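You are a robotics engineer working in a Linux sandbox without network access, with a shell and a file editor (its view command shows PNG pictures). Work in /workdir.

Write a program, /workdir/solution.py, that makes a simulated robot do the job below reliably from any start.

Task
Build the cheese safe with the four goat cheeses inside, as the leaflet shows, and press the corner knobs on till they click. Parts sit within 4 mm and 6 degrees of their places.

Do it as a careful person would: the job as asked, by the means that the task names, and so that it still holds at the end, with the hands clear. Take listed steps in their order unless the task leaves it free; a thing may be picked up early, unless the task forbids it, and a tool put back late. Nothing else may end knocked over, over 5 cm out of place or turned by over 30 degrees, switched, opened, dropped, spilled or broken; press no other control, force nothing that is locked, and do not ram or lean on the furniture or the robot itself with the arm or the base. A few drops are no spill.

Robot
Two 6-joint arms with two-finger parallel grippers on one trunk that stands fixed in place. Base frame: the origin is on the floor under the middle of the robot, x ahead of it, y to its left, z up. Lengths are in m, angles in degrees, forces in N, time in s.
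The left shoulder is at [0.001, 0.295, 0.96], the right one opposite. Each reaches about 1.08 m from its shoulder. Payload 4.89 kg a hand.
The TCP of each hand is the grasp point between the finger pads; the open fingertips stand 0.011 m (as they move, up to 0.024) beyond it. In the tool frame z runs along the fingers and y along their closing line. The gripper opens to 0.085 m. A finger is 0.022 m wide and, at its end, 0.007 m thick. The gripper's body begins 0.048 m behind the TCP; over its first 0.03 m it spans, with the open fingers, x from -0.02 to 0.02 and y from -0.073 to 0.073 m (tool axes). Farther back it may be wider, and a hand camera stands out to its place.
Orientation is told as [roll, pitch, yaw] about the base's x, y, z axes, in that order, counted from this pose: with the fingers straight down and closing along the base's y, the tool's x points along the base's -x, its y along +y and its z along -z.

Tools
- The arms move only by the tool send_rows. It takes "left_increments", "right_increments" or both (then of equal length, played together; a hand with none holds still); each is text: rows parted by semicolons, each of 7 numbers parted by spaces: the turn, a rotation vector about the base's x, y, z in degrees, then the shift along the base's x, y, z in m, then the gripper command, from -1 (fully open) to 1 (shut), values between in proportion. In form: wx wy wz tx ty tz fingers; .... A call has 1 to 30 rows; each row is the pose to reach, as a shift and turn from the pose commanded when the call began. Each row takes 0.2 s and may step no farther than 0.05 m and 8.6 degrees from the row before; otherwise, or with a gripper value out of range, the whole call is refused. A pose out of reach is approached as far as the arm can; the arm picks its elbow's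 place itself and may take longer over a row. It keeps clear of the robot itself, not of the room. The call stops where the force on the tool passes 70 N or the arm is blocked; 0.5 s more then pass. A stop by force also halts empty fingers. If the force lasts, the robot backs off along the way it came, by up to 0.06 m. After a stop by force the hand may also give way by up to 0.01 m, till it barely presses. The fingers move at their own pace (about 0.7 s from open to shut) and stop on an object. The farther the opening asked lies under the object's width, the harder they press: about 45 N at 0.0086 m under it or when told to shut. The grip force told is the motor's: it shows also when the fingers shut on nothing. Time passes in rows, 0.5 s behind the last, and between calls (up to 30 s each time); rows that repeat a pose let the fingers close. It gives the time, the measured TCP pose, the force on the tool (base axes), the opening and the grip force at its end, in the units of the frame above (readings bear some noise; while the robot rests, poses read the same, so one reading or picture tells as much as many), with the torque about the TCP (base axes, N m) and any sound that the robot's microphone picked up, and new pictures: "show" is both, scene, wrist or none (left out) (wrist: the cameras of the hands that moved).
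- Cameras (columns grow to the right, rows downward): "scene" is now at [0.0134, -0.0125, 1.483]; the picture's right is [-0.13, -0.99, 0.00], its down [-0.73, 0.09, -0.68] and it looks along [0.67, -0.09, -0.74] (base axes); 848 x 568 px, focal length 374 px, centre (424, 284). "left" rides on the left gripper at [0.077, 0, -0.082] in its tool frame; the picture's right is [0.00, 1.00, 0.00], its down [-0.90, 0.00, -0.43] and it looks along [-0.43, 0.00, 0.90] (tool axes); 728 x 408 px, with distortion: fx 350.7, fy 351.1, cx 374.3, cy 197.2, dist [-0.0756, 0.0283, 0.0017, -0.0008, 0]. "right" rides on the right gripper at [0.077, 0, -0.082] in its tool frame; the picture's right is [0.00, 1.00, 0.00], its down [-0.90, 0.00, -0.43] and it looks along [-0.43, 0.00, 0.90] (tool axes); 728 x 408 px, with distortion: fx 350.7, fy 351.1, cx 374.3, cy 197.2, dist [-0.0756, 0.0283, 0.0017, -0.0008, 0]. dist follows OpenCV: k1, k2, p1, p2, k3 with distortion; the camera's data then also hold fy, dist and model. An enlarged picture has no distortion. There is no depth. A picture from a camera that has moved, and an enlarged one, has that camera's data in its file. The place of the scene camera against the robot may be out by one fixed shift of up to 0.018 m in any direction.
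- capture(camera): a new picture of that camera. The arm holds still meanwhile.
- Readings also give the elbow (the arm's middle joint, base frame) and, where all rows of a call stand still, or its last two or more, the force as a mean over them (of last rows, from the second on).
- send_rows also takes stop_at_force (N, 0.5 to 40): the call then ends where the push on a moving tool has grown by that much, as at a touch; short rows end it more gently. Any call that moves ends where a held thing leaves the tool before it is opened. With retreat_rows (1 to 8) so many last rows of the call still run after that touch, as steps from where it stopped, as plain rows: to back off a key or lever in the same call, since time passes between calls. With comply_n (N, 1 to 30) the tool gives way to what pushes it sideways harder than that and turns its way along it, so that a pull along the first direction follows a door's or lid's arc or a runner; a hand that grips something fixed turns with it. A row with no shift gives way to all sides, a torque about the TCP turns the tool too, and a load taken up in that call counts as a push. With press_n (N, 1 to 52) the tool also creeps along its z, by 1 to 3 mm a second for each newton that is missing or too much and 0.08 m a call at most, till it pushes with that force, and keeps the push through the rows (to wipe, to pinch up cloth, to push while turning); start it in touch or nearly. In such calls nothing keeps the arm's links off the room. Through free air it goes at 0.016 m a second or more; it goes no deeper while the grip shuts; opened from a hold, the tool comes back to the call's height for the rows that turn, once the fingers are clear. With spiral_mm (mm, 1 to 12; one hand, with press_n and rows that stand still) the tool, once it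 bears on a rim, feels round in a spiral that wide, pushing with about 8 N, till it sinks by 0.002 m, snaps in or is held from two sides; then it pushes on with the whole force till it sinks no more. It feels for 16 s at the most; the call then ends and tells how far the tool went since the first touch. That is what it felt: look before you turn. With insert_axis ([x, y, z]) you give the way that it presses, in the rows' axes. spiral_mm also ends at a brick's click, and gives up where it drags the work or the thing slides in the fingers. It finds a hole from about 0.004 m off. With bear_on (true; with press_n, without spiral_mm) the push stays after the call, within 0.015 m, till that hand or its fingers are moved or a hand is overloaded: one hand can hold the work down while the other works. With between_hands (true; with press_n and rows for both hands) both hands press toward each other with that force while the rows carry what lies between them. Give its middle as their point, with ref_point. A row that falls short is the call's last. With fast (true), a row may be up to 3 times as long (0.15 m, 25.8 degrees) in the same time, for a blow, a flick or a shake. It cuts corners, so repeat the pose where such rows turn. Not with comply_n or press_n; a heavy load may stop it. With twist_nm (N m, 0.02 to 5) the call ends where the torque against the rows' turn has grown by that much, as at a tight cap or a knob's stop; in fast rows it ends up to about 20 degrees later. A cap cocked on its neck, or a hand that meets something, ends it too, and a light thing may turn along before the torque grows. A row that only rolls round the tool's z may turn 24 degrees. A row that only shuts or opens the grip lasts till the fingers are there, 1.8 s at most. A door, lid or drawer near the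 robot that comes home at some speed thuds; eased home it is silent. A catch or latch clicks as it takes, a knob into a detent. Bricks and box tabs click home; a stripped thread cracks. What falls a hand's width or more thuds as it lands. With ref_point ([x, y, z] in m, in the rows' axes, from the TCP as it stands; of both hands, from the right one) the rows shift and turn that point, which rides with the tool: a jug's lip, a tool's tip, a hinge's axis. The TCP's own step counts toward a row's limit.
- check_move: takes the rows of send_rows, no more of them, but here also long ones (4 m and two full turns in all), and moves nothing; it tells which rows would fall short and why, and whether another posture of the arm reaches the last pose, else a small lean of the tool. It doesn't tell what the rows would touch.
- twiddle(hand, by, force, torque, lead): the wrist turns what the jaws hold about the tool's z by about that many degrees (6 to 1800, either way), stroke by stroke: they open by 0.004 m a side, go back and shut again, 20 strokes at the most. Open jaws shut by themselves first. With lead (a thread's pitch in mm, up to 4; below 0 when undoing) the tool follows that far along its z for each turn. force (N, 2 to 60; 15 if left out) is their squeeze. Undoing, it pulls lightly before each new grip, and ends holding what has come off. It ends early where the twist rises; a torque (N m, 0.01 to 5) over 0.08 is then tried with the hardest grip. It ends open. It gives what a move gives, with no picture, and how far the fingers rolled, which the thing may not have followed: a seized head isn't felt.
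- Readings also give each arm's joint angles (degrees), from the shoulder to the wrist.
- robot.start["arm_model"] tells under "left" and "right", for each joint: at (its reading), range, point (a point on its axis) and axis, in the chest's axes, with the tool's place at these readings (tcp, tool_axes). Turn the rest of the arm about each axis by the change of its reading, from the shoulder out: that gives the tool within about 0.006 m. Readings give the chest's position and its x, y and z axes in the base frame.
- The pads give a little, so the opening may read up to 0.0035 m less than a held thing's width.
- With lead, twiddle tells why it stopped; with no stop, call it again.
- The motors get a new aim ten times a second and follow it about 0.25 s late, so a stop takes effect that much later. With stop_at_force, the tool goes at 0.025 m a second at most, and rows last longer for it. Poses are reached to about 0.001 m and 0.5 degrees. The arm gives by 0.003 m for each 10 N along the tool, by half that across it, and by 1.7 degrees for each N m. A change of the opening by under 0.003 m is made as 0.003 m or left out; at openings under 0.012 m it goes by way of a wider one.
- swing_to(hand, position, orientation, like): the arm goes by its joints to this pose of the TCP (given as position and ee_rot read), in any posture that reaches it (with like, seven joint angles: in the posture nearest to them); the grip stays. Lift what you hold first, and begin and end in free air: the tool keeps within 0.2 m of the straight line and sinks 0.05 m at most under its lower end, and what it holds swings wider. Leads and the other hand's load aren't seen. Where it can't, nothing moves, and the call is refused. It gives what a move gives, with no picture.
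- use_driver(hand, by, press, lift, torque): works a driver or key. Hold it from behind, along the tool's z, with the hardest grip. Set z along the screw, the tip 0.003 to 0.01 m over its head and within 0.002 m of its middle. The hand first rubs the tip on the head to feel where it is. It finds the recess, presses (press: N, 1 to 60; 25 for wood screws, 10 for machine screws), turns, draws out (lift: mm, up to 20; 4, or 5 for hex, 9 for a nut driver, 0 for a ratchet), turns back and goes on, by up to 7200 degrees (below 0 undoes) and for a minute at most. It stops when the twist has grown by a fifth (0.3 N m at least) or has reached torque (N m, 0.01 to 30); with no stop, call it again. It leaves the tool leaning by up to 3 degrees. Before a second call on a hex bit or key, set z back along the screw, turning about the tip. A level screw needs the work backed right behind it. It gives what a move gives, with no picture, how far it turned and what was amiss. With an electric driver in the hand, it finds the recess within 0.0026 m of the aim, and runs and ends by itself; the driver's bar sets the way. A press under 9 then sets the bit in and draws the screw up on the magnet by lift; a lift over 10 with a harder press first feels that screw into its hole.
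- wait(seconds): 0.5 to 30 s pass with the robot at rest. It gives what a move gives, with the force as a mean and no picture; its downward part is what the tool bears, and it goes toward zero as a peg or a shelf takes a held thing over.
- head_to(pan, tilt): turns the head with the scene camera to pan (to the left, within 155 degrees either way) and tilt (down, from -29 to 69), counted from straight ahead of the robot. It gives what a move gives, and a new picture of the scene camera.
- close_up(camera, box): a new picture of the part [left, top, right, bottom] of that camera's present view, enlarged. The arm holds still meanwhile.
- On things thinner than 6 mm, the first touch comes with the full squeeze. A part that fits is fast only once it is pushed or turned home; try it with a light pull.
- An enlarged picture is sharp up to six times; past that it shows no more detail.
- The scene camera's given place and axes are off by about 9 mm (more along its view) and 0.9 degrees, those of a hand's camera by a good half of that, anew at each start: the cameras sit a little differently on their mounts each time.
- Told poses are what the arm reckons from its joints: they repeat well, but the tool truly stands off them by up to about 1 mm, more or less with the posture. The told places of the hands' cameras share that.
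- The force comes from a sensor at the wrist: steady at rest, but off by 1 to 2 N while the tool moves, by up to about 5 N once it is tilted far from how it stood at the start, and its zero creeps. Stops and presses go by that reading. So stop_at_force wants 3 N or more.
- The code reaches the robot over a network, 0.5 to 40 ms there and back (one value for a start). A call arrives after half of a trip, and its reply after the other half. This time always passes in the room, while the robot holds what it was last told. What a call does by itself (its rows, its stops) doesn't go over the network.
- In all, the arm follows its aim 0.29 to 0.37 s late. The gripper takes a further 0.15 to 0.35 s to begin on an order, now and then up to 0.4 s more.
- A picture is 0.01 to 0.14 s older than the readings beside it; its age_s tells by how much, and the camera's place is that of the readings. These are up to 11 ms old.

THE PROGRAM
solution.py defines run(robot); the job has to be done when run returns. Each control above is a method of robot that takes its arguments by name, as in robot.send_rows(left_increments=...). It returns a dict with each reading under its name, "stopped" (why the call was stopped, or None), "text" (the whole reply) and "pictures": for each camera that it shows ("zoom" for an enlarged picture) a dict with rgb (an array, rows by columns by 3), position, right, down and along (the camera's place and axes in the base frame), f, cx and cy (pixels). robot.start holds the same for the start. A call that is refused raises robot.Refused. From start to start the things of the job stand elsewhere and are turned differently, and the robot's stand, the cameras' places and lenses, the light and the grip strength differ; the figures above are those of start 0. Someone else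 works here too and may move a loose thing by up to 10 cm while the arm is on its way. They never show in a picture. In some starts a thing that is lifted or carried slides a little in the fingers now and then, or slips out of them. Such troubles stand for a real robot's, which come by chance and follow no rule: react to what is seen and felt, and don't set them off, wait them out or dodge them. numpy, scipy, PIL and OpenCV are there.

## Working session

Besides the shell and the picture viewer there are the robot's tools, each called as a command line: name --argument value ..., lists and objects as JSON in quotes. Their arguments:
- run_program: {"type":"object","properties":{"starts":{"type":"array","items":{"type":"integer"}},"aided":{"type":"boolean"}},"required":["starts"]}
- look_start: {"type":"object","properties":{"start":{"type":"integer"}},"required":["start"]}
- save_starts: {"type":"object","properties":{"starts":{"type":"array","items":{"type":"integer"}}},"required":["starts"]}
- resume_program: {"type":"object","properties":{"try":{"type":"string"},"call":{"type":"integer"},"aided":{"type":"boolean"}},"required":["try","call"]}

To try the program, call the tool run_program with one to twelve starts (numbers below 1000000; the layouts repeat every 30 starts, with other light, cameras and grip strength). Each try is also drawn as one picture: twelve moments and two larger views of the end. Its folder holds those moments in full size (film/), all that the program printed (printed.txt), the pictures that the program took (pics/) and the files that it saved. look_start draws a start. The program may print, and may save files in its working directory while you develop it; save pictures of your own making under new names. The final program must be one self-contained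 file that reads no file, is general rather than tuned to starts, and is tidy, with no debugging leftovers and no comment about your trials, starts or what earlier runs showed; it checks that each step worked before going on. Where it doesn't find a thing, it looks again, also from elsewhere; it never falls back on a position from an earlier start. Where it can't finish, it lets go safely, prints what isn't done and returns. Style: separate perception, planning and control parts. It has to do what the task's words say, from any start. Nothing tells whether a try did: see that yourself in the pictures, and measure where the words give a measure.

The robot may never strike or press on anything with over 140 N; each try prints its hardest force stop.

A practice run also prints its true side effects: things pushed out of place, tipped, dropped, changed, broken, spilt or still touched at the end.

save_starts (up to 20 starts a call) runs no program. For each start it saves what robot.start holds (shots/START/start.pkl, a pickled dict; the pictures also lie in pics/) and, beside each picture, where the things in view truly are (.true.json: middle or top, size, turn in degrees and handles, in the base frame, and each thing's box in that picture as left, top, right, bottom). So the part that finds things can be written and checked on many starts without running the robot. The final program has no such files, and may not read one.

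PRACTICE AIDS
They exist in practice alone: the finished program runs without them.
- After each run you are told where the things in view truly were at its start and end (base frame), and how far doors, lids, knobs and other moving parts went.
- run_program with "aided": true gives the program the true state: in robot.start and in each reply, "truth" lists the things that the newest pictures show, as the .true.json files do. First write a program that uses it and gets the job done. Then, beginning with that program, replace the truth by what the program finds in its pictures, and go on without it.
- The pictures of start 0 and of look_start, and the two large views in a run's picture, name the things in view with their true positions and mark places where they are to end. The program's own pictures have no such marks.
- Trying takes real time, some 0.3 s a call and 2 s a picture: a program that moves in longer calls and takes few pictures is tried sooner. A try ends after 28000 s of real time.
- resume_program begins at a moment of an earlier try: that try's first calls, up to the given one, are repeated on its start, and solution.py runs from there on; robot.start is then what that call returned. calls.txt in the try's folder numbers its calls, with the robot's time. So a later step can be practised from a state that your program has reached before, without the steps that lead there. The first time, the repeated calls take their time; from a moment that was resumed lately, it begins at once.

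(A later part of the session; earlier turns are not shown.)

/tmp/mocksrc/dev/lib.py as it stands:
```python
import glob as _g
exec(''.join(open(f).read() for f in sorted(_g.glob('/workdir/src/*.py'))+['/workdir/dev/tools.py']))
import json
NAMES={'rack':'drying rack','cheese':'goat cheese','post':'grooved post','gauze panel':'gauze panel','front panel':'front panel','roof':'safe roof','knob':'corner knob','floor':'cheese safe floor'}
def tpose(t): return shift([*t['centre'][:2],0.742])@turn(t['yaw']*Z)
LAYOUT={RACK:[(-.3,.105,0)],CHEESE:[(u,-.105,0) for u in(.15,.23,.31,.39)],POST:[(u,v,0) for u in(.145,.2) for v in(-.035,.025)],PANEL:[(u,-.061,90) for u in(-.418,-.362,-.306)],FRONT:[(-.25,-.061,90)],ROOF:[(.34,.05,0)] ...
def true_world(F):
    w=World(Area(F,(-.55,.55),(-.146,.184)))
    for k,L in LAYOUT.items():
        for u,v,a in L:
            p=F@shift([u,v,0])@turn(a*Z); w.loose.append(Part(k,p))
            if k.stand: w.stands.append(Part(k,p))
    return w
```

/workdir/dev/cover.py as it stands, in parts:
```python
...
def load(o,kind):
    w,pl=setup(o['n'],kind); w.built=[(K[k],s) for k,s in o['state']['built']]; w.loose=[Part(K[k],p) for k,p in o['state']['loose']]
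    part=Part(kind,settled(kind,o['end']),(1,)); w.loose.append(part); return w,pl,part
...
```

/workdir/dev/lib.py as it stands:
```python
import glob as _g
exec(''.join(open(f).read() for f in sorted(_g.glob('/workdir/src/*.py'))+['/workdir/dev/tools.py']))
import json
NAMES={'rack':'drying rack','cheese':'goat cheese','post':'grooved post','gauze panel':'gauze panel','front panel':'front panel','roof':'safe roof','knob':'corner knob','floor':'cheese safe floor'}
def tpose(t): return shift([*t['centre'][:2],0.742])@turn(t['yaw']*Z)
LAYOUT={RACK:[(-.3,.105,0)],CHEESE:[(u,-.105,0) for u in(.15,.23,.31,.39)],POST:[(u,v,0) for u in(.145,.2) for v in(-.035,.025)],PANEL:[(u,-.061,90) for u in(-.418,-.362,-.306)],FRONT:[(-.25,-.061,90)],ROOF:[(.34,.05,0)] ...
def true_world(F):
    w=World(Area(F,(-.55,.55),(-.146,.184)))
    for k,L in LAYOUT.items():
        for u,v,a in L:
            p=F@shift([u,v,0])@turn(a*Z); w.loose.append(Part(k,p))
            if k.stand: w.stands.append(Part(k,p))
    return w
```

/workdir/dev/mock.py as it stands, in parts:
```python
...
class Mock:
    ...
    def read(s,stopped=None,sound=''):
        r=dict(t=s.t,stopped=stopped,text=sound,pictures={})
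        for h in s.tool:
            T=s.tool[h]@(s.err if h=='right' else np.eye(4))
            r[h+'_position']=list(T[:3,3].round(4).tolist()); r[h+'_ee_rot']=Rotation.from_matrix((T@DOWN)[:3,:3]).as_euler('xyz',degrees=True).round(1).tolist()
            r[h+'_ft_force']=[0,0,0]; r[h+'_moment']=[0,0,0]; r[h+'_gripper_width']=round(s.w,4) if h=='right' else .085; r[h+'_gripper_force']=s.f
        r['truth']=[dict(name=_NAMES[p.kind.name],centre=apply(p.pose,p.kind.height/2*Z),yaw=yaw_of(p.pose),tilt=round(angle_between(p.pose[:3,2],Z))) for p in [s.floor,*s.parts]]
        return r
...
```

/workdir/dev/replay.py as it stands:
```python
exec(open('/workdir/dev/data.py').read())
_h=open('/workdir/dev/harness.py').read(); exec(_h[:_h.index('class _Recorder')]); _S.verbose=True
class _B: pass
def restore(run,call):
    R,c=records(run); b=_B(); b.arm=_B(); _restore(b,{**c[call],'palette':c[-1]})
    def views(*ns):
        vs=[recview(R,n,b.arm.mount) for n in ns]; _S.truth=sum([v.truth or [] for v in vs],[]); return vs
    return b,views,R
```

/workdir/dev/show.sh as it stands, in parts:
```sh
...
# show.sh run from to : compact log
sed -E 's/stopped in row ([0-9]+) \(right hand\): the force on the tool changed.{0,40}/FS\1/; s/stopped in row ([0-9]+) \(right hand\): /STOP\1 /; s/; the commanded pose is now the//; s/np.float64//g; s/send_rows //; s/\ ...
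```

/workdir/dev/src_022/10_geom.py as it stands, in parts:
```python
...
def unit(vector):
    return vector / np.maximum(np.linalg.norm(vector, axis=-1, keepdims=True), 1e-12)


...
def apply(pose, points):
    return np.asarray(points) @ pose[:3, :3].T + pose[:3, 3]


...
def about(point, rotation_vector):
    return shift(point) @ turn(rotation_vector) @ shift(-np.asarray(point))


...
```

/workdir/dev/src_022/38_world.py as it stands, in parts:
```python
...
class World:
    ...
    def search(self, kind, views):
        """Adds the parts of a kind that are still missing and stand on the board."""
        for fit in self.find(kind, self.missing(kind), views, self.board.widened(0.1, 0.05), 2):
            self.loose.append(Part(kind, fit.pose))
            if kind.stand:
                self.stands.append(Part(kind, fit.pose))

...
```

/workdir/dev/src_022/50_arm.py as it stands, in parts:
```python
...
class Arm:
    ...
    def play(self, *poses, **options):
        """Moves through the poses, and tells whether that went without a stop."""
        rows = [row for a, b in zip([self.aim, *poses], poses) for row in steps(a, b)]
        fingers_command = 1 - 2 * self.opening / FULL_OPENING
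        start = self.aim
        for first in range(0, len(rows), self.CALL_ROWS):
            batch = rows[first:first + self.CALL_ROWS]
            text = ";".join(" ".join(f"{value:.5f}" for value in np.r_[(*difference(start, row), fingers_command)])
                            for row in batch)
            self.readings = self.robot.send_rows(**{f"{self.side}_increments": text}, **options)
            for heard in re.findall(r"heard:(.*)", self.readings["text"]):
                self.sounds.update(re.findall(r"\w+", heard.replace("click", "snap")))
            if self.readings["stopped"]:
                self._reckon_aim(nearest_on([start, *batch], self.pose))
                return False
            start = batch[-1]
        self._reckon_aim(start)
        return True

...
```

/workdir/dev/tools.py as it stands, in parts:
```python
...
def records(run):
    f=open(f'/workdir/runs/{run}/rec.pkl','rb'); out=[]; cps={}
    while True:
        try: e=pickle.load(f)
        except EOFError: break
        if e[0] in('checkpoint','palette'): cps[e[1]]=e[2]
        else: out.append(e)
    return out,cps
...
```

```bash
cd /workdir; awk '/DROPPED \(.gauz., 0\)/{f=1} /DROPPED \(.gauz., 2/{f=0} f' runs/022_start358/log.txt | sed -E 's/stopped in row ([0-9]+) \(right hand\): the force on the tool changed.{0,40}/FS\1/; s/; the commanded pose is now the//; s/np.float64//g; s/send_rows //; s/ M \[[^]]*\]//' | grep -v -E "facings|capture$|^ placed|  job |  option " | cut -c1-250 | head -150
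```

```text
DROPPED ('gauz', 0) at 0.16 [-0.334   0.0088  0.1388]
 MISHAP the gauze panel has slipped out of the fingers
   #171 352.1 n8  [0.7748, -0.2714, 1.0414] [0.1, -0.1, 15.9] F [-0.5, -0.8, 0.3] w 0.0852 0.0  
== call 172 t 352 cpu 76 built 9
   #173 355.5 n13  [0.6156, -0.1157, 1.0414] [-0.1, -10.0, 116.0] F [0.5, -0.7, -0.9] w 0.0852 0.1  
   #175 358.1 n9  [0.5066, -0.0981, 1.0409] [0.3, -10.2, 45.7] F [0.1, -0.7, -1.2] w 0.0852 0.1  
   #177 360.6 n9  [0.4849, 0.0124, 1.0411] [-0.3, -10.0, -24.4] F [-0.1, -0.8, 0.0] w 0.0852 0.1  
  guesses gauze panel [0.4734 0.2632 0.1819]
 suspect gauze panel q 0.87/2508 uvh [-0.3442 -0.0381  0.059 ] tilt 13 yaw -83 err [-2.2 -1.7  0.7] true tilt 13
 suspect gauze panel q 0.82/1359 uvh [-0.3691 -0.0601  0.0599] tilt 1 yaw 90 err [-3.4  0.9  0.6] true tilt 4
 suspect gauze panel q 0.92/1368 uvh [-0.3661 -0.061   0.06  ] tilt 4 yaw 90 err [-1.8 -1.9  0.7] true tilt 4
   #179 367.6 n2  [0.4665, -0.0223, 1.0095] [-0.1, -9.9, -34.1] F [-0.1, -0.3, -0.5] w 0.0852 0.2  
   #181 370.9 n13  [0.4879, -0.0956, 1.0095] [0.2, -10.1, 66.0] F [-0.9, -0.8, -0.7] w 0.0852 0.1  
 fallen gauze panel rough 0.89 q 0.89 [771. 325.] moved (0.9 0.3 0.0 mm; 0.2 -0.0 0.1) uvh [-0.3662 -0.0601  0.06  ] tilt 4 yaw 90 err [-1.3 -1.2  0.7] true tilt 4
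  catches gauze panel 670 57.1182
  meeting 18.6538 0.02 20.0 85.2886 [0.0741 0.     0.0447]
 catch gauze panel cost 57 lean 45 slant (0.0 0.0 0.0 mm; 0.0 0.0 0.0) grip [-0.0721 -0.      0.0273] tilt 45
   #183 381.0 n29  [0.4315, -0.1266, 0.8094] [5.9, 44.4, -130.0] F [-0.5, -3.3, -2.6] w 0.0224 0.1  
 fallen gauze panel rough 0.89 q 0.95 [526.] moved (0.1 -0.7 -0.4 mm; -0.7 0.5 179.7) uvh [-0.3658 -0.0605  0.0597] tilt 4 yaw -90 err [-1.3 -1.7  0.3] true tilt 4
  catches gauze panel 659 56.8412
  meeting 18.6538 0.02 20.0 85.2886 [-0.0741  0.      0.0447]
 catch gauze panel cost 57 lean 45 slant (0.0 0.0 0.0 mm; 0.0 0.0 0.0) grip [0.0721 0.     0.0273] tilt 45
   #185 384.7 n1  [0.4315, -0.1271, 0.808] [6.2, 45.0, -130.3] F [-0.4, -2.6, -2.3] w 0.0224 0.0  
 fallen gauze panel rough 0.91 q 0.96 [529.] moved (-0.2 -0.0 0.0 mm; 0.0 0.0 -0.1) uvh [-0.3659 -0.0603  0.0597] tilt 4 yaw -90 err [-1.2 -1.6  0.3] true tilt 4
   #187 388.4 n3 {'stop_at_force': 4} [0.4608, -0.1025, 0.7699] [6.1, 45.0, -130.2] F [-0.8, -3.7, -3.1] w 0.0224 0.1  
   #188 389.6 n1  [0.4606, -0.1026, 0.7699] [6.0, 45.0, -130.5] F [-0.8, -3.5, -3.2] w 0.0224 26.7  
 MISSED gauze panel [ 0.46   -0.1026  0.7701]
   #189 391.5 n3  [0.4312, -0.1274, 0.8071] [5.9, 45.0, -130.6] F [-0.7, -3.0, -2.9] w 0.022 0.0  
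   #190 393.2 n30  [0.3886, -0.1476, 0.8076] [10.4, 43.4, -123.5] F [-0.5, -1.9, -2.2] w 0.0852 0.0  ["right hand out of reach, approached as far as the arm can: row 2 (row 2: the arm would meet the robot's body; short by 0.042 m and 4.0 degrees)"]
   #191 394.5 n3  [0.4139, -0.1391, 0.8247] [11.4, 42.9, -99.0] F [-1.1, -2.5, -2.5] w 0.0852 0.1  
   #192 396.7 n18  [0.4837, -0.1246, 0.9079] [-13.1, 26.7, -162.6] F [-0.7, -1.7, -2.3] w 0.0852 0.1  ['right hand out of reach, approached as far as the arm can: row 8 (row 8: joint 6 at its end (1 is at the shoulder); short by 0.017 m and 9.0 degre
 MISHAP the arm fell short of its aim
   #193 403.1 n27  [0.7753, -0.2717, 1.0425] [0.0, -0.1, 15.7] F [-0.4, -0.6, 0.1] w 0.0852 0.0  
== call 194 t 403 cpu 89 built 9
   #195 406.5 n13  [0.5972, -0.0966, 1.0419] [-0.3, -9.8, 115.8] F [0.7, 0.3, -0.4] w 0.0852 0.1  
   #197 409.1 n9  [0.4868, -0.0794, 1.0415] [-0.1, -9.9, 45.7] F [0.3, -0.3, -0.3] w 0.0852 0.0  
   #199 411.6 n9  [0.4664, 0.0307, 1.0415] [-0.2, -10.0, -24.2] F [0.3, -1.2, 0.0] w 0.0852 0.0  
  guesses gauze panel [0.4999 0.2556 0.1789]
 suspect gauze panel q 0.89/2453 uvh [-0.3439 -0.038   0.059 ] tilt 12 yaw 97 err [-2.  -1.5  0.7] true tilt 13
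 suspect gauze panel q 0.91/1366 uvh [-0.3662 -0.0609  0.0599] tilt 4 yaw 90 err [-2.  -1.5  0.5] true tilt 4
 suspect gauze panel q 0.68/582 uvh [-0.3625 -0.0487  0.0472] tilt 5 yaw -89 err [  9.2   4.7 -12.1] true tilt 4
   #201 418.7 n2  [0.4667, -0.021, 1.0091] [0.1, -9.9, -34.3] F [-1.0, -1.1, 0.8] w 0.0852 0.0  
   #203 422.1 n13  [0.4883, -0.0951, 1.0095] [0.0, -9.8, 66.0] F [0.0, -1.1, -0.6] w 0.0852 0.1  
 fallen gauze panel rough 0.89 q 0.89 [640. 322.] moved (0.6 -0.7 -0.1 mm; -0.2 0.2 -0.1) uvh [-0.3658 -0.0601  0.0598] tilt 4 yaw 90 err [-1.1 -1.2  0.5] true tilt 4
  catches gauze panel 666 57.4876
  meeting 26.389 0.02 20.0 87.5415 [0.0741 0.     0.1047]
 catch gauze panel cost 57 lean 45 slant (0.0 0.0 0.0 mm; 0.0 0.0 0.0) grip [-0.0721  0.      0.0273] tilt 45
   #205 425.7 n9  [0.3546, -0.1285, 0.8909] [-6.2, -39.7, 51.9] F [0.1, -2.1, -2.2] w 0.0216 0.1  ["right hand out of reach, approached as far as the arm can: row 5 (row 5: the arm would meet the robot's body; short by 0.008 m and 2.0 degrees)"]
   #206 426.9 n3  [0.4319, -0.1276, 0.8085] [-5.9, -44.2, 50.2] F [-0.9, -2.0, -2.5] w 0.0216 0.1  
 fallen gauze panel rough 0.90 q 0.98 [321.] moved (0.2 0.2 0.2 mm; -0.2 -0.1 -0.2) uvh [-0.3662 -0.06    0.06  ] tilt 4 yaw 90 err [-1.4 -0.8  0.6] true tilt 4
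   #208 431.1 n3 {'stop_at_force': 4} [0.4593, -0.1039, 0.7732] [-6.2, -44.3, 50.2] F [-0.5, -3.4, -2.7] w 0.022 0.8 FS3
   #209 432.4 n1  [0.4593, -0.1038, 0.7732] [-6.4, -44.3, 50.1] F [1.4, -7.2, -1.6] w 0.022 26.8  
 MISSED gauze panel [ 0.4597 -0.1021  0.771 ]
   #210 434.6 n3  [0.4308, -0.126, 0.8083] [-5.9, -44.7, 49.8] F [-0.6, -2.2, -2.9] w 0.022 0.1  
   #211 439.2 n15  [0.5952, -0.0965, 1.0415] [0.1, -10.2, 116.1] F [-0.1, -0.6, -0.6] w 0.0852 0.0  
   #213 441.8 n9  [0.4854, -0.0789, 1.0414] [0.2, -10.0, 45.6] F [-0.8, -0.3, 0.3] w 0.0852 0.0  
   #215 444.5 n9  [0.465, 0.0311, 1.0416] [-0.3, -9.9, -23.9] F [-0.3, -1.2, 0.5] w 0.0852 0.1  
  guesses gauze panel [0.5119 0.2327 0.1669]
 suspect gauze panel q 0.88/2441 uvh [-0.344  -0.0381  0.059 ] tilt 12 yaw 97 err [-2.2 -1.6  0.7] true tilt 13
 suspect gauze panel q 0.83/138 uvh [-0.3624 -0.0605  0.0599] tilt 179 yaw 90 err [ 1.1 -3.9  0.5] true tilt 4
 suspect gauze panel q 0.58/2229 uvh [-0.3523 -0.0272  0.0516] tilt 89 yaw 3 err [-0.6 12.  -6.7] true tilt 13
   #217 452.3 n2  [0.499, -0.0192, 1.0079] [0.1, -9.8, -34.1] F [0.1, -1.2, -0.3] w 0.0852 0.2  
   #219 455.6 n13  [0.5188, -0.0932, 1.0087] [0.1, -10.1, 65.9] F [-0.1, -1.1, -0.5] w 0.0852 0.1  
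 fallen gauze panel rough 0.87 q 0.86 [ 441. 1166.] moved (1.2 -0.5 -0.3 mm; -0.1 0.1 -0.0) uvh [-0.3438 -0.0368  0.0588] tilt 13 yaw 97 err [-1.1 -0.8  0.4] true tilt 13
  catches gauze panel 421 44.9392
  meeting 4.6503 0.02 0.0 75.0 [-0.0753  0.      0.1017]
 catch gauze panel cost 45 lean 13 slant (0.0 0.0 0.0 mm; 0.0 0.0 0.0) grip [0.04   0.     0.1235] tilt 0
   #221 459.5 n3  [0.5444, 0.0013, 0.9153] [-12.6, 0.3, 53.2] F [-0.8, -1.6, 0.1] w 0.022 0.1  
 fallen gauze panel rough 0.87 q 0.96 [567.] moved (0.6 -0.1 0.3 mm; -0.1 0.0 0.1) uvh [-0.3439 -0.0362  0.0591] tilt 13 yaw 98 err [-0.7 -0.3  0.7] true tilt 13
   #223 464.0 n3 {'stop_at_force': 4} [0.5538, -0.0059, 0.8637] [-12.6, 0.3, 53.2] F [-0.5, -0.8, 0.2] w 0.022 0.1  
   #224 469.6 n1  [0.5532, -0.0054, 0.8639] [-12.2, 0.6, 52.7] F [-2.6, 1.3, -0.4] w 0.0176 26.9  
 MISSED gauze panel [ 0.5539 -0.0062  0.8637]
   #225 471.1 n3  [0.5446, 0.0007, 0.9152] [-12.9, 0.5, 53.7] F [-0.4, -1.2, -0.4] w 0.022 0.0  
   #226 473.6 n9  [0.6186, -0.1175, 1.0422] [-0.5, -10.0, 116.3] F [0.1, -0.7, -0.8] w 0.0848 0.1  
   #228 476.1 n9  [0.5082, -0.0999, 1.0415] [0.0, -10.0, 45.8] F [-0.1, -1.2, -1.1] w 0.0848 0.0  
   #230 478.8 n9  [0.4877, 0.0103, 1.0417] [0.2, -10.0, -24.1] F [-1.0, -0.5, -0.5] w 0.0848 0.0  
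  guesses gauze panel [0.4649 0.251  0.1651]
 suspect gauze panel q 0.84/2421 uvh [-0.3455 -0.0387  0.0589] tilt 12 yaw -84 err [-2.7 -1.9  0.6] true tilt 12
 suspect gauze panel q 0.77/1430 uvh [-0.3717 -0.0603  0.0599] tilt 2 yaw 90 err [-6.5  2.8  0.5] true tilt 4
 suspect gauze panel q 0.43/1512 uvh [-0.3741 -0.0232  0.0534] tilt 86 yaw 143 err [-12.4  29.1  -5. ] true tilt 12
   #232 485.5 n2  [0.4973, -0.0195, 1.0079] [0.1, -9.9, -34.3] F [-0.9, -0.4, 0.7] w 0.0848 0.0  
   #234 488.9 n13  [0.5179, -0.0937, 1.0086] [-0.1, -10.0, 66.1] F [0.3, -1.2, -0.6] w 0.0848 0.1  
 fallen gauze panel rough 0.84 q 0.84 [ 423. 1132.] moved (-0.8 -0.4 1.1 mm; 0.0 -0.2 -179.7) uvh [-0.3461 -0.0379  0.06  ] tilt 12 yaw 96 err [-2.5 -1.   1.7] true tilt 12
  catches gauze panel 677 40.6097
  meeting 4.6503 0.02 0.0 75.0 [0.0753 0.     0.0217]
 catch gauze panel cost 41 lean 12 slant (0.0 0.0 0.0 mm; 0.0 0.0 0.0) grip [ 0.04   -0.      0.1235] tilt 0
   #236 496.1 n24  [0.544, 0.0001, 0.9164] [12.1, -0.5, -128.1] F [-0.2, -1.7, 0.1] w 0.0216 0.1  
 fallen gauze panel rough 0.67 q 0.91 [1164.] moved (-0.9 -1.0 0.0 mm; 0.1 0.7 -0.0) uvh [-0.345  -0.0379  0.0603] tilt 12 yaw 96 err [-1.8 -1.7  1.9] true tilt 12
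   #238 499.8 n3 {'stop_at_force': 4} [0.5518, -0.0041, 0.8846] [11.9, -1.1, -127.9] F [-0.8, -0.8, 0.8] w 0.0216 0.1 FS3
 MISSED gauze panel [ 0.554  -0.007   0.8647]
   #239 501.0 n3  [0.5459, -0.0, 0.9162] [11.9, -1.1, -127.9] F [-0.3, -0.1, -0.6] w 0.0216 0.0  
   #240 507.7 n30  [0.6169, -0.116, 1.0418] [0.0, -10.1, 115.9] F [-0.1, -0.5, -0.1] w 0.0852 0.1  
   #242 510.2 n9  [0.5066, -0.0983, 1.0412] [-0.1, -9.8, 45.8] F [0.8, -0.8, -0.5] w 0.0852 0.0  
   #244 512.8 n9  [0.4854, 0.0114, 1.0419] [0.0, -10.0, -24.3] F [-0.1, -0.6, 0.2] w 0.0852 0.0  
  guesses gauze panel [0.4576 0.2263 0.171 ]
 suspect gauze panel q 0.84/2430 uvh [-0.3455 -0.0386  0.059 ] tilt 12 yaw -84 err [-2.6 -1.9  0.6] true tilt 12
 suspect gauze panel q 0.94/1401 uvh [-0.3662 -0.0605  0.06  ] tilt 4 yaw 90 err [-2.7 -1.2  0.7] true tilt 4
 suspect gauze panel q 0.56/844 uvh [-0.3629 -0.0597  0.0598] tilt 2 yaw -87 err [ 0.2 -2.9  0.5] true tilt 4
   #246 519.9 n2  [0.4669, -0.0212, 1.009] [0.1, -9.9, -34.2] F [-0.2, -1.7, 0.2] w 0.0852 0.0  
   #248 523.3 n13  [0.4874, -0.0947, 1.0094] [-0.3, -10.0, 65.9] F [-0.4, -1.0, -0.1] w 0.0852 0.0  
 fallen gauze panel rough 0.91 q 0.91 [657. 327.] moved (1.0 -0.1 -0.2 mm; 0.1 -0.1 0.0) uvh [-0.366  -0.0595  0.0598] tilt 4 yaw 90 err [-1.9 -0.6  0.5] true tilt 4
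  catches gauze panel 654 60.4391
  meeting 18.6537 0.02 20.0 85.2886 [0.0741 0.     0.0447]
 catch gauze panel cost 60 lean 45 slant (0.0 0.0 0.0 mm; 0.0 0.0 0.0) grip [-0.0721 -0.      0.0473] tilt 45
   #250 531.0 n27  [0.4318, -0.1262, 0.8283] [5.3, 44.6, -130.5] F [-0.8, -2.5, -2.1] w 0.0216 0.1  
 fallen gauze panel rough 0.93 q 0.98 [415.] moved (0.4 -0.8 -0.3 mm; -0.3 -0.3 -0.2) uvh [-0.3656 -0.0595  0.0595] tilt 4 yaw 90 err [-1.5 -0.9  0.2] true tilt 4
   #252 534.4 n3 {'stop_at_force': 4} [0.4602, -0.1006, 0.7898] [6.1, 44.8, -130.3] F [-1.6, -2.9, -2.3] w 0.0216 0.1  
   #253 535.9 n1  [0.4601, -0.1006, 0.7898] [6.1, 44.8, -130.3] F [-1.5, -2.6, -2.6] w 0.0068 27.0  
  meeting 18.6452 0.02 20.0 85.2683 [0.0741 0.     0.0447]
   #254 542.8 n30  [0.5883, -0.0144, 0.9691] [11.4, 15.4, -66.6] F [-1.3, -1.1, -0.9] w 0.0068 26.7  
   #255 545.1 n8  [0.677, -0.0642, 1.0516] [3.6, 19.8, -19.1] F [0.3, -1.3, -1.0] w 0.0068 26.6  
 held gauze panel q 0.97/1768 vs grip (-0.6 -0.1 -1.4 mm; 0.0 0.5 0.1) err(-0.4 0.9 0.4; yaw 0.2 tilt 26)
   #257 548.9 L14  [0.491, 0.0082, 0.9917] [35.6, -84.3, -55.8] F [-1.5, 0.4, 0.3] w 0.0424 0.0  
   #258 552.3 L2 {'stop_at_force': 4} [0.5568, -0.0153, 0.9864] [36.9, -84.5, -57.1] F [-1.0, 0.6, 0.0] w 0.0424 0.1  
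   #259 554.0 L1  [0.5567, -0.0153, 0.9864] [37.0, -84.5, -57.1] F [-0.9, 1.1, 0.2] w 0.0068 26.6  
   #260 555.8 n4  [0.6929, -0.0729, 1.1013] [3.6, 19.7, -19.1] F [0.3, -1.1, -0.6] w 0.022 0.1  
   #261 557.6 n5  [0.7403, -0.258, 1.0417] [0.3, -10.0, -14.4] F [0.0, -1.3, -0.2] w 0.0852 0.2  
   #263 559.3 L4  [0.5413, -0.0191, 1.0177] [0.2, -60.0, -15.2] F [-1.0, 0.8, -1.7] w 0.0068 26.1  
   #264 561.6 n8  [0.5716, -0.0104, 1.2383] [-0.1, -10.2, -34.0] F [-0.3, -1.1, -0.4] w 0.0852 0.0  
   #266 565.0 n13  [0.5923, -0.0837, 1.2395] [-0.1, -10.0, 66.0] F [0.1, -0.6, -0.3] w 0.0852 0.1  
 fallen gauze panel rough 0.86 q 0.86 [1092. 1230.] moved (1.6 0.8 -0.7 mm; -0.0 -0.1 0.2) uvh [-0.2996  0.0186  0.2891] tilt 0 yaw -151 err [-1.8  0.2 -0.2] true tilt 0
   #268 568.5 n10  [0.6065, -0.0376, 1.1482] [0.2, -4.8, -14.8] F [0.0, -1.2, 1.1] w 0.026 0.1  
 fallen gauze panel rough 0.85 q 0.97 [1423.] moved (0.2 0.0 0.3 mm; 0.8 0.4 -180.0) uvh [-0.2994  0.019   0.2894] tilt 1 yaw 29 err [-1.4  0.4  0.1] true tilt 0
   #270 573.2 n9  [0.7397, -0.2577, 1.0427] [0.0, -10.0, -14.3] F [-0.4, -1.4, 0.0] w 0.0852 0.1  
   #272 574.2 L1  [0.5437, -0.0189, 1.0182] [0.2, -60.0, -15.3] F [-0.2, 0.0, -0.4] w 0.0068 27.3  
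   #273 576.5 n8  [0.5722, -0.0107, 1.2384] [-0.2, -10.1, -34.2] F [-0.2, -0.5, -0.4] w 0.0852 0.1  
   #275 579.9 n13  [0.5932, -0.0845, 1.2388] [0.0, -10.1, 66.0] F [0.2, -0.4, -0.7] w 0.0852 0.0  
 fallen gauze panel rough 0.84 q 0.84 [1083. 1237.] moved (-0.4 -0.0 -1.0 mm; 0.1 0.0 0.1) uvh [-0.2977  0.0206  0.2886] tilt 0 yaw -151 err [-1.1 -0.7 -0.7] true tilt 0
   #277 583.9 n10  [0.6087, -0.0373, 1.1476] [0.2, -5.0, -14.9] F [-0.7, -0.9, -0.1] w 0.0264 0.0  
 fallen gauze panel rough 0.82 q 0.83 [1434.] moved (-0.7 -0.1 0.4 mm; -0.0 -0.0 0.1) uvh [-0.2971  0.021   0.289 ] tilt 0 yaw -151 err [-0.4 -0.8 -0.3] true tilt 0
   #279 588.2 n3 {'stop_at_force': 4} [0.6141, -0.0383, 1.0961] [0.3, -5.0, -14.8] F [-0.3, -0.5, 0.3] w 0.0264 0.0  
   #280 589.5 n1  [0.6141, -0.0383, 1.096] [-0.2, -5.1, -14.7] F [-0.5, -0.8, 0.4] w 0.0068 26.6  
   #281 591.3 L4  [0.4851, -0.0022, 1.0529] [0.1, -60.1, -15.2] F [-0.6, 0.3, -1.3] w 0.042 0.2  
   #282 594.9 L14  [0.3498, 0.5499, 1.2] [-0.2, -0.3, -0.1] F [-0.4, -0.5, -0.1] w 0.042 0.1  
   #283 597.7 n10  [0.8649, -0.2071, 1.0451] [-0.1, -5.1, -44.2] F [0.1, -0.2, -0.1] w 0.0068 26.5  
 held gauze panel q 0.89/1326 vs grip (0.6 -0.1 -0.0 mm; 0.0 -0.2 0.0) err(0.4 0.9 -1.3; yaw -0.2 tilt 0)
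 safe q 0.93/2007 err(-0.5 -1.8 0.5; yaw -0.2 tilt 0) part vs seat (1.1 1.0 148.9 mm; -0.0 -0.1 0.0)
   #285 605.1 n5 {'stop_at_force': 8} [0.866, -0.2066, 0.8954] [-0.1, -5.1, -44.2] F [0.9, -0.9, 0.0] w 0.0068 26.2 FS5
  gap gauze panel (0, 0) -0.0008
   #286 607.0 n4  [0.8627, -0.2029, 0.948] [0.0, -5.1, -44.2] F [-0.3, -0.9, 0.4] w 0.026 0.1  
   #288 609.3 n8  [0.7752, -0.272, 1.0414] [0.0, -0.2, 15.7] F [0.5, -1.3, 0.3] w 0.0852 0.0  
== call 289 t 609 cpu 134 built 10
   #290 613.2 n9  [0.5103, -0.0526, 0.9197] [0.0, 0.1, 45.7] F [0.4, -0.9, -0.7] w 0.0264 0.1  
 loose gauze panel q 0.44/1536 (-11.2 0.6 0.0 mm; 0.0 0.0 -0.1) err(-36.3 -5.7 24.5; yaw 1.6 tilt 57)
   #292 616.3 n9  [0.5954, -0.0957, 1.0415] [-0.1, -10.2, 116.0] F [-0.1, -0.1, -1.6] w 0.0852 0.0  
   #294 618.9 n9  [0.4859, -0.0785, 1.0411] [-0.1, -9.9, 45.8] F [0.0, -1.7, 0.4] w 0.0852 0.1  
   #296 621.4 n9  [0.4646, 0.0316, 1.0412] [0.1, -10.0, -24.5] F [-0.6, -0.6, -0.3] w 0.0852 0.1  
  guesses gauze panel [0.5793 0.2748 0.253 ]
 suspect gauze panel q 0.86/2649 uvh [-0.3682 -0.0382  0.0359] tilt 56 yaw -91 err [-2.1 -1.7  0.6] true tilt 57
 suspect gauze panel q 0.53/1914 uvh [-0.3728 -0.0384 -0.0001] tilt 86 yaw 105 err [ -5.5   1.3 -35.5] true tilt 57
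```

View /workdir/runs/022_start359/film/07_241s.png

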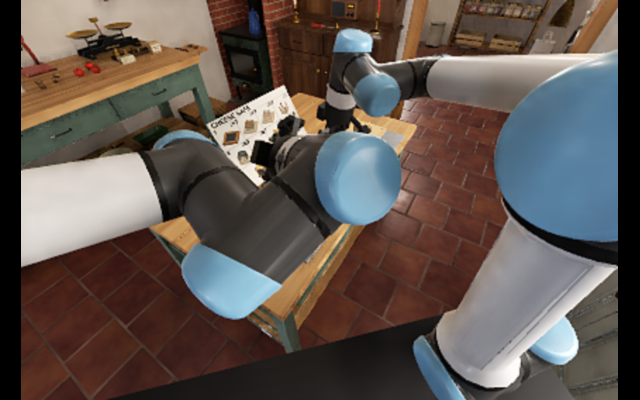

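```bash
cd /workdir; cat dev/data.py | head -60; sed -n '/class _Recorder/,$p' dev/harness.py; grep -h -o -E "\(row [0-9]+: [^;]*;" runs/*/log.txt | sed -E 's/row [0-9]+: //' | sort | uniq -c
```

```text
exec(open('/workdir/dev/lib.py').read())
def wview(p,M=np.eye(4)):
    p=loadpic(p)
    T=p['tool'] if 'tool' in p else frame(Rotation.from_euler('xyz',p['rot'],degrees=True).as_matrix(),p['tcp'])@DOWN
    v=View(p,M,[(fingers(round(p.get('width',0.085),3)),T)]); v.tool=T; v.truth=p.get('truth'); return v
def floor_of(tr): return tpose([t for t in tr if 'floor' in t['name']][0])
def load006(s):
    vs=[wview(f'/workdir/runs/006_start{s}/{n}.pkl') for n in('s0','s1','s2')]
    F=floor_of(sum([v.truth for v in vs],[]))
    def posed(v): return F@shift(v[:3])@turn(v[3:6])
    def mounted(v): return shift(v[6:9])@turn(v[9:])
    def sample(v,r):
        for w in vs: w.mount=mounted(v)
        return [EdgeSamples(w,FLOOR.shape,posed(v),(),r) for w in vs]
    v,q,l=adjust(sample,lambda v,g:g.predicted(posed(v),g.view.told@mounted(v)),(.0007,.0007,.0005,.2,.2,.3,.006,.006,.006,.7,.7,.7),(0.02,0.012,0.005,0.002,0.001))
    for w in vs: w.mount=mounted(v)
    near={n:wview(f'/workdir/runs/006_start{s}/{n}.pkl',mounted(v)) for n in('post','pan','knob','rack','ch1','ch2','ch3','ch4')}
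    return levelled(posed(v)),vs,near
def load008(s):
    R,c=records(f'008_start{s}'); st=c[12]
    return st['floor'],[recview(R,n,st['mount']) for n in(4,6,8,10,12)],R,c
SURVEYS=[os.path.basename(p) for p in sorted(glob.glob('/workdir/runs/0*_start*')) if os.path.basename(p)[:3] in('008','010','011') or os.path.basename(p) in('009_start304','009_start306')]
def survey_views(run):
    """Raw wrist views of a recorded survey (mount = identity), the true floor, and the records."""
    R,c=records(run); n=5 if run[:3] in('008','009') else 9
    idx=[i for i,e in enumerate(R) if e[0]=='capture' and e[1]['camera']=='right'][:n]
    tr=sum([R[i][2].get('truth') or [] for i in idx],[])
    return [recview(R,i) for i in idx],floor_of(tr),R
def true_mount(vs,F):
    def posed(v): return F@shift(v[:3])@turn(v[3:6])
    def mounted(v): return shift(v[6:9])@turn(v[9:])
    def sample(v,r):
        for w in vs: w.mount=mounted(v)
        return [EdgeSamples(w,FLOOR.shape,posed(v),(),r) for w in vs]
    v,q,l=adjust(sample,lambda v,g:g.predicted(posed(v),g.view.told@mounted(v)),(.0007,.0007,.00001,.2,.2,.4,.006,.006,.006,.7,.7,.7),(0.02,0.012,0.005,0.002,0.001))
    for w in vs: w.mount=mounted(v)
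    return mounted(v),posed(v),q
def aligned(run):
    F,M=pickle.load(open('/workdir/dev/aligned.pkl','rb'))[run]; vs=survey_views(run)[0]
    for v,m in zip(vs,M): v.mount=m
    return vs,F
class _Recorder:
    def __init__(s,robot):
        s._r=robot; s.start=robot.start; s.Refused=robot.Refused; s._save('start',{},robot.start)
    def _save(s,name,kw,r):
        if r.get('truth'): _S.truth=r['truth']
        _S.t=r.get('t',_S.t)
        if _S.rec:
            q=dict(r); q['pictures']={c:{**p,'rgb':cv2.imencode('.png',np.ascontiguousarray(p['rgb']),[cv2.IMWRITE_PNG_COMPRESSION,1])[1]} for c,p in (r.get('pictures') or {}).items()}
            _pk.dump((name,kw,q),_S.rec); _S.rec.flush()
        if 'right_position' in r and name!='start':
            ex=[l for l in r['text'].split('\n') if not l.startswith(('left_','right_','chest','head','t:','right joints','left joints','stopped'))]
            h='left' if 'left_increments' in kw else 'right'; rows=kw.get(h+'_increments','').split(';')
            _log('   #%d %.1f %s %s%d'%(_S.n,r['t'],name,'L' if h=='left' else 'n',len(rows)),{k:v for k,v in kw.items() if 'incr' not in k} or '',r[h+'_position'],r[h+'_ee_rot'],'F',r[h+'_ft_force'],'M',r[h+'_moment'],'w',r[h+'_gripper_width'],r[h+'_gripper_force'],(r['stopped'] or '')[:90],ex or '')
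        elif name!='start': _log('   #%d %s'%(_S.n,name))
    def __getattr__(s,name):
        def call(**kw):
            _S.n+=1
            r=getattr(s._r,name)(**kw); s._save(name,kw,r); return r
        return call
_run=run
def run(robot):
    _S.log=open('log.txt','w'); _S.rec=open('rec.pkl','wb')
    if _RESUME:
        state=_pk.loads(_zl.decompress(_b64.b64decode(_RESUME)))
        def survey(b):
            _restore(b,state)
            if 'palette' in state: _pk.dump(('palette',-1,state['palette']),_S.rec)
        Builder.survey=survey
    try: _run(_Recorder(robot))
    except Exception: _log(_tb.format_exc(),show=True)
    except BaseException as e: _log('practice stop',type(e).__name__,show=True)
    _log('end: calls',_S.n,'t',_S.t,'cpu %.0f'%_time.process_time(),show=True)
      4 (joint 4 at its end (1 is at the shoulder);
      1 (joint 6 at its end (1 is at the shoulder);
     25 (the arm would meet the other arm;
      4 (the arm would meet the robot's body;
```

```bash
cd /workdir; cat > /tmp/a1.py <<'E'
exec(open('/workdir/dev/replay.py').read())
s=pickle.load(open('/workdir/shots/0/start.pkl','rb'))
print(s['arm_model']['right'])
for run in sorted(glob.glob('/workdir/runs/0*_start*')):
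    if not os.path.exists(run+'/log.txt') or 'out of reach' not in open(run+'/log.txt').read(): continue
    R,c=records(os.path.basename(run)); seen=set()
    for i,(n,kw,r) in enumerate(R):
        if 'out of reach' in r.get('text',''):
            l=[l for l in r['text'].split('\n') if 'out of reach' in l][0]
            why=re.search(r'\(row \d+: ([^;]*);',l); why=why.group(1) if why else l
            key=(why,tuple(np.round(r['right_position'],2)),tuple(np.round(r['left_position'],2)))
            if key in seen: continue
            seen.add(key); print(os.path.basename(run),i,l[:5],why[:40],r['left_joint angles'],r['right_joint angles'])
E
python /tmp/a1.py
```

```text
{'at': [-32.64, -12.3, 0.0, 109.77, 97.51, 89.99, -32.63], 'range': [[-170.0, 170.0], [-95.0, 112.0], [0.0, 0.0], [2.0, 164.0], [-66.0, 273.0], [-170.0, 170.0], [-175.0, 175.0]], 'point': [[0.06, -0.42, 0.0], [0.1344, -0.3038, 0.0], [0.1344, -0.3038, 0.0], [-0.0125, -0.3653, 0.4152], [0.3148, -0.5749, 0.3643], [0.3833, -0.468, 0.3643], [0.4676, -0.5219, 0.2644]], 'axis': [[0.0, 0.0, 1.0], [0.5393, 0.8421, 0.0], [0.0, 0.0, 0.0], [0.5393, 0.8421, 0.0], [-0.5393, -0.8421, 0.0], [-0.8421, 0.5393, -0.0008], [0.0007, -0.0003, -1.0]], 'slides': [False, False, False, False, False, False, False], 'tcp': [0.4677, -0.522, 0.1223], 'tool_axes': [[-1.0, 0.0001, -0.0007], [0.0001, 1.0, -0.0003], [0.0007, -0.0003, -1.0]]}
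021_start352 444 left  joint 4 at its end (1 is at the shoulder [10.9, 57.2, 0.0, 125.0, 273.3, 55.2, 166.7] [2.9, 25.3, 0.0, 76.4, 111.1, 93.0, 17.6]
022_start356 275 left  joint 4 at its end (1 is at the shoulder [6.9, 35.8, 0.0, 143.9, 272.7, 58.0, 7.7] [14.7, 34.2, 0.0, 54.3, 73.7, 76.2, 53.2]
022_start356 276 left  joint 4 at its end (1 is at the shoulder [7.6, 36.3, 0.0, 143.2, 273.0, 58.7, 7.7] [14.7, 34.2, 0.0, 54.3, 73.7, 76.2, 53.2]
022_start356 280 right the arm would meet the robot's body [7.6, 36.3, 0.0, 143.1, 273.0, 58.7, 7.7] [5.8, 56.3, 0.0, 152.7, 262.4, 57.3, 158.4]
022_start358 190 right the arm would meet the robot's body [-49.1, -26.5, 0.0, 101.5, 74.8, 90.0, -49.0] [7.1, 39.3, 0.0, 159.5, 237.8, 66.7, 143.1]
022_start358 192 right joint 6 at its end (1 is at the shoulder [-49.1, -26.5, 0.0, 101.5, 74.8, 90.0, -49.0] [12.3, 5.8, 0.0, 135.9, 167.2, 74.7, 175.3]
022_start358 205 right the arm would meet the robot's body [-49.1, -26.5, 0.0, 101.5, 74.8, 90.0, -49.1] [15.0, 1.1, 0.0, 159.1, 197.0, 72.8, -28.9]
022_start359 111 left  the arm would meet the other arm [61.8, 2.8, 0.0, 101.5, 123.7, 148.4, 123.9] [18.5, 31.4, 0.0, 60.6, 78.6, 75.0, 76.7]
022_start359 123 right the arm would meet the other arm [61.8, 2.9, 0.0, 101.5, 123.7, 148.5, 124.1] [24.6, 22.4, 0.0, 89.1, 117.0, 98.3, 56.8]
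022_start359 175 right the arm would meet the other arm [61.8, 2.9, 0.0, 101.5, 123.7, 148.5, 124.1] [8.8, 50.2, 0.0, 51.3, 110.9, 98.6, 38.9]
022_start359 219 right the arm would meet the other arm [61.8, 2.9, 0.0, 101.4, 123.7, 148.5, 124.1] [8.5, 48.6, 0.0, 54.3, 112.3, 98.0, 35.1]
```

```bash
cd /workdir; cat > /tmp/a2.py <<'E'
exec(open('/workdir/dev/replay.py').read())
def fk(start,side,q):
    m=start['arm_model'][side]; P=np.array(m['point'])+start['chest position']; A=np.array(m['axis'],float); T=np.eye(4); out=[]
    for j in range(7):
        out.append(apply(T,P[j]))
        if np.linalg.norm(A[j])>0: T=T@about(P[j],unit(A[j])*(q[j]-m['at'][j]))
    tcp=apply(T,np.array(m['tcp'])+start['chest position'])
    base,sh,_,el,w1,w2,w3=out
    side_=unit(sh-base); el2=el-side_*((el-w1)@side_)
    return dict(base=base,sh=sh,el=el,el2=el2,w1=w1,w2=w2,w3=w3,tcp=tcp)
def segs(p):
    k=['base','sh','el','el2','w1','w2','w3','tcp']; return [(a+'-'+b,np.linspace(p[a],p[b],40)) for a,b in zip(k,k[1:])]
if __name__=='__main__':
  for run,calls in(('022_start359',(111,123,175,219)),('022_start356',(280,304)),('022_start358',(190,205))):
    R,c=records(run)
    for i in calls:
        r=R[i][2]; L=fk(R[0][2],'left',r['left_joint angles']); Q=fk(R[0][2],'right',r['right_joint angles'])
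        d=sorted((round(float(np.linalg.norm(a[:,None]-b,axis=2).min()),3),n,m) for n,a in segs(L) for m,b in segs(Q))
        print(run,i,d[:3]); 
        if run!='022_start359': print({k:v.round(3).tolist() for k,v in Q.items()})
E
python /tmp/a2.py
```

```text
022_start359 111 [(0.258, 'w3-tcp', 'w2-w3'), (0.259, 'w3-tcp', 'w1-w2'), (0.275, 'w3-tcp', 'w3-tcp')]
022_start359 123 [(0.121, 'w3-tcp', 'w1-w2'), (0.121, 'w3-tcp', 'w2-w3'), (0.227, 'w3-tcp', 'w3-tcp')]
022_start359 175 [(0.309, 'w2-w3', 'sh-el'), (0.309, 'w3-tcp', 'sh-el'), (0.331, 'w3-tcp', 'el-el2')]
022_start359 219 [(0.308, 'w2-w3', 'sh-el'), (0.308, 'w3-tcp', 'sh-el'), (0.331, 'w3-tcp', 'el-el2')]
022_start356 280 [(0.311, 'w3-tcp', 'w3-tcp'), (0.367, 'w3-tcp', 'w2-w3'), (0.374, 'w2-w3', 'w3-tcp')]
{'base': [0.06, -0.42, 0.96], 'sh': [0.046, -0.283, 0.96], 'el': [0.411, -0.377, 1.196], 'el2': [0.411, -0.377, 1.196], 'w1': [0.222, -0.397, 0.853], 'w2': [0.209, -0.27, 0.853], 'w3': [0.33, -0.204, 0.883], 'tcp': [0.418, -0.118, 0.812]}
022_start356 304 [(0.082, 'w3-tcp', 'w3-tcp'), (0.148, 'w2-w3', 'w3-tcp'), (0.185, 'w3-tcp', 'w2-w3')]
{'base': [0.06, -0.42, 0.96], 'sh': [-0.034, -0.319, 0.96], 'el': [0.115, -0.36, 1.377], 'el2': [0.115, -0.36, 1.377], 'w1': [0.389, -0.107, 1.257], 'w2': [0.303, -0.014, 1.257], 'w3': [0.393, 0.05, 1.169], 'tcp': [0.417, 0.046, 1.029]}
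022_start358 190 [(0.549, 'base-sh', 'w3-tcp'), (0.549, 'sh-el', 'w3-tcp'), (0.566, 'base-sh', 'w2-w3')]
{'base': [0.06, -0.42, 0.96], 'sh': [0.043, -0.283, 0.96], 'el': [0.326, -0.38, 1.289], 'el2': [0.326, -0.38, 1.289], 'w1': [0.201, -0.395, 0.918], 'w2': [0.185, -0.269, 0.918], 'w3': [0.315, -0.213, 0.909], 'tcp': [0.389, -0.147, 0.808]}
022_start358 205 [(0.501, 'base-sh', 'w3-tcp'), (0.501, 'sh-el', 'w3-tcp'), (0.534, 'sh-el', 'w2-w3')]
{'base': [0.06, -0.42, 0.96], 'sh': [0.024, -0.287, 0.96], 'el': [0.066, -0.411, 1.385], 'el2': [0.066, -0.411, 1.385], 'w1': [0.194, -0.377, 1.016], 'w2': [0.162, -0.254, 1.016], 'w3': [0.286, -0.19, 0.999], 'tcp': [0.354, -0.128, 0.891]}
```

```bash
cd /workdir; sed -i 's/side_=unit(sh-base); el2=el-side_\*((el-w1)@side_)/el2=el; el=el+(sh-base)/' /tmp/a2.py; cat > /tmp/a3.py <<'E'
__name__='x'; exec(open('/tmp/a2.py').read())
R,c=records('022_start359')
for i in (111,123,175,219):
    r=R[i][2]; L=fk(R[0][2],'left',r['left_joint angles']); Q=fk(R[0][2],'right',r['right_joint angles'])
    d=sorted((round(float(np.linalg.norm(a[:,None]-b,axis=2).min()),3),n,m) for n,a in segs(L) for m,b in segs(Q))
    print(i,d[:3]); print({k:v.round(3).tolist() for k,v in L.items()},r['left_position']); print({k:v.round(3).tolist() for k,v in Q.items()},r['right_position'])
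print(R[111][2]['text'])
print(R[111][1])
E
python /tmp/a3.py
```

```text
111 [(0.17, 'w2-w3', 'el-el2'), (0.17, 'w2-w3', 'sh-el'), (0.17, 'w3-tcp', 'el-el2')]
{'base': [0.06, 0.42, 0.96], 'sh': [-0.062, 0.355, 0.96], 'el': [-0.058, 0.333, 1.385], 'el2': [0.064, 0.398, 1.385], 'w1': [0.243, 0.063, 1.288], 'w2': [0.131, 0.003, 1.288], 'w3': [0.259, -0.055, 1.272], 'tcp': [0.377, -0.019, 1.201]} [0.3777, -0.0188, 1.2015]
{'base': [0.06, -0.42, 0.96], 'sh': [0.016, -0.289, 0.96], 'el': [0.224, -0.212, 1.323], 'el2': [0.268, -0.343, 1.323], 'w1': [0.639, -0.219, 1.309], 'w2': [0.599, -0.099, 1.309], 'w3': [0.662, -0.05, 1.192], 'tcp': [0.62, -0.025, 1.059]} [0.6202, -0.0251, 1.0592]
123 [(0.121, 'w3-tcp', 'w1-w2'), (0.121, 'w3-tcp', 'w2-w3'), (0.212, 'w2-w3', 'el-el2')]
{'base': [0.06, 0.42, 0.96], 'sh': [-0.062, 0.355, 0.96], 'el': [-0.058, 0.332, 1.385], 'el2': [0.064, 0.398, 1.385], 'w1': [0.243, 0.063, 1.287], 'w2': [0.131, 0.003, 1.287], 'w3': [0.259, -0.055, 1.271], 'tcp': [0.378, -0.02, 1.201]} [0.3775, -0.0199, 1.2007]
{'base': [0.06, -0.42, 0.96], 'sh': [0.003, -0.295, 0.96], 'el': [0.147, -0.221, 1.353], 'el2': [0.204, -0.346, 1.353], 'w1': [0.536, -0.195, 1.209], 'w2': [0.483, -0.079, 1.209], 'w3': [0.588, -0.047, 1.121], 'tcp': [0.609, -0.06, 0.981]} [0.6088, -0.0594, 0.9804]
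175 [(0.194, 'w3-tcp', 'el-el2'), (0.194, 'w3-tcp', 'sh-el'), (0.201, 'w2-w3', 'sh-el')]
{'base': [0.06, 0.42, 0.96], 'sh': [-0.062, 0.355, 0.96], 'el': [-0.058, 0.332, 1.385], 'el2': [0.064, 0.398, 1.385], 'w1': [0.243, 0.063, 1.287], 'w2': [0.131, 0.003, 1.287], 'w3': [0.259, -0.055, 1.271], 'tcp': [0.378, -0.02, 1.201]} [0.3774, -0.02, 1.2007]
{'base': [0.06, -0.42, 0.96], 'sh': [0.039, -0.284, 0.96], 'el': [0.361, -0.227, 1.232], 'el2': [0.382, -0.363, 1.232], 'w1': [0.761, -0.305, 1.154], 'w2': [0.742, -0.179, 1.154], 'w3': [0.858, -0.176, 1.073], 'tcp': [0.884, -0.194, 0.934]} [0.8832, -0.1938, 0.9338]
219 [(0.194, 'w3-tcp', 'el-el2'), (0.194, 'w3-tcp', 'sh-el'), (0.199, 'w2-w3', 'sh-el')]
{'base': [0.06, 0.42, 0.96], 'sh': [-0.062, 0.355, 0.96], 'el': [-0.058, 0.332, 1.385], 'el2': [0.064, 0.398, 1.385], 'w1': [0.243, 0.063, 1.288], 'w2': [0.132, 0.003, 1.288], 'w3': [0.259, -0.055, 1.272], 'tcp': [0.378, -0.02, 1.202]} [0.3773, -0.0201, 1.2008]
{'base': [0.06, -0.42, 0.96], 'sh': [0.04, -0.284, 0.96], 'el': [0.354, -0.23, 1.241], 'el2': [0.374, -0.366, 1.241], 'w1': [0.752, -0.31, 1.154], 'w2': [0.733, -0.184, 1.154], 'w3': [0.849, -0.181, 1.072], 'tcp': [0.875, -0.197, 0.934]} [0.8743, -0.1965, 0.9337]
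t: 219.8
left_position: [0.3777, -0.0188, 1.2015]
left_ee_rot: [-55.7, -28.8, 88.5]
left_ft_force: [3.3, -0.7, -2.2]
left_moment: [0.1, 0.0, 0.22]
left_gripper_width: 0.0552
left_gripper_force: 0.0
left_joint angles: [61.8, 2.8, 0.0, 101.5, 123.7, 148.4, 123.9]
left_elbow: [0.0641, 0.3988, 1.3851]
left hand out of reach, approached as far as the arm can: row 14 (row 14: the arm would meet the other arm; short by 0.008 m and 1.0 degrees)
right_position: [0.6202, -0.0251, 1.0592]
right_ee_rot: [-10.0, 17.4, -61.5]
right_ft_force: [0.0, 0.3, -1.0]
right_moment: [0.03, 0.04, 0.0]
right_gripper_width: 0.02
right_gripper_force: 41.5
right_joint angles: [18.5, 31.4, 0.0, 60.6, 78.6, 75.0, 76.7]
right_elbow: [0.268, -0.3429, 1.323]
left joints allow a turn about the tool's z of: [300.0, -50.0]
chest position: [0.0, -0.0002, 0.9601]
chest axes: [[1.0, 0.0, 0.0], [0.0, 1.0, 0.0], [0.0, 0.0, 1.0]]
head pan, tilt: [-13.2, 46.2]
{'left_increments': '1.07490 -4.25719 5.31619 -0.00530 -0.04382 0.00687 -0.29412;1.75401 -8.61461 10.61645 -0.01061 -0.08763 0.01374 -0.29412;2.03181 -13.05402 15.88497 -0.01591 -0.13145 0.02062 -0.29412;1.90277 -17.55687 21.10570 -0.02122 -0.17526 0.02749 -0.29412;1.36133 -22.10425 26.26222 -0.02652 -0.21908 0.03436 -0.29412;0.40195 -26.67670 31.33763 -0.03183 -0.26289 0.04123 -0.29412;-0.98081 -31.25405 36.31443 -0.03713 -0.30671 0.04810 -0.29412;-2.79223 -35.81532 41.17439 -0.04244 -0.35052 0.05498 -0.29412;-5.00960 -40.28794 45.84613 -0.03043 -0.38819 0.04570 -0.29412;-7.65528 -44.70093 50.36562 -0.01842 -0.42587 0.03643 -0.29412;-10.73302 -49.03065 54.71244 -0.00641 -0.46354 0.02716 -0.29412;-14.24572 -53.25200 58.86508 0.00560 -0.50121 0.01789 -0.29412;-18.19514 -57.33834 62.80079 0.01761 -0.53888 0.00862 -0.29412;-22.58155 -61.26131 66.49556 0.02962 -0.57655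 -0.00065 -0.29412;-27.40337 -64.99069 69.92404 0.04163 -0.61422 -0.00992 -0.29412;-27.40337 -64.99069 69.92404 0.04163 -0.61422 -0.00992 -0.29412;-29.49087 -66.44661 71.23781 0.07234 -0.62385 -0.03536 -0.29412;-31.64956 -67.86286 72.50115 0.10306 -0.63347 -0.06080 -0.29412;-33.87895 -69.23712 73.71215 0.13378 -0.64310 -0.08624 -0.29412;-36.17847 -70.56703 74.86890 0.16450 -0.65273 -0.11168 -0.29412;-38.54745 -71.85017 75.96942 0.19522 -0.66235 -0.13712 -0.29412;-40.98511 -73.08404 77.01171 0.22594 -0.67198 -0.16256 -0.29412'}
```

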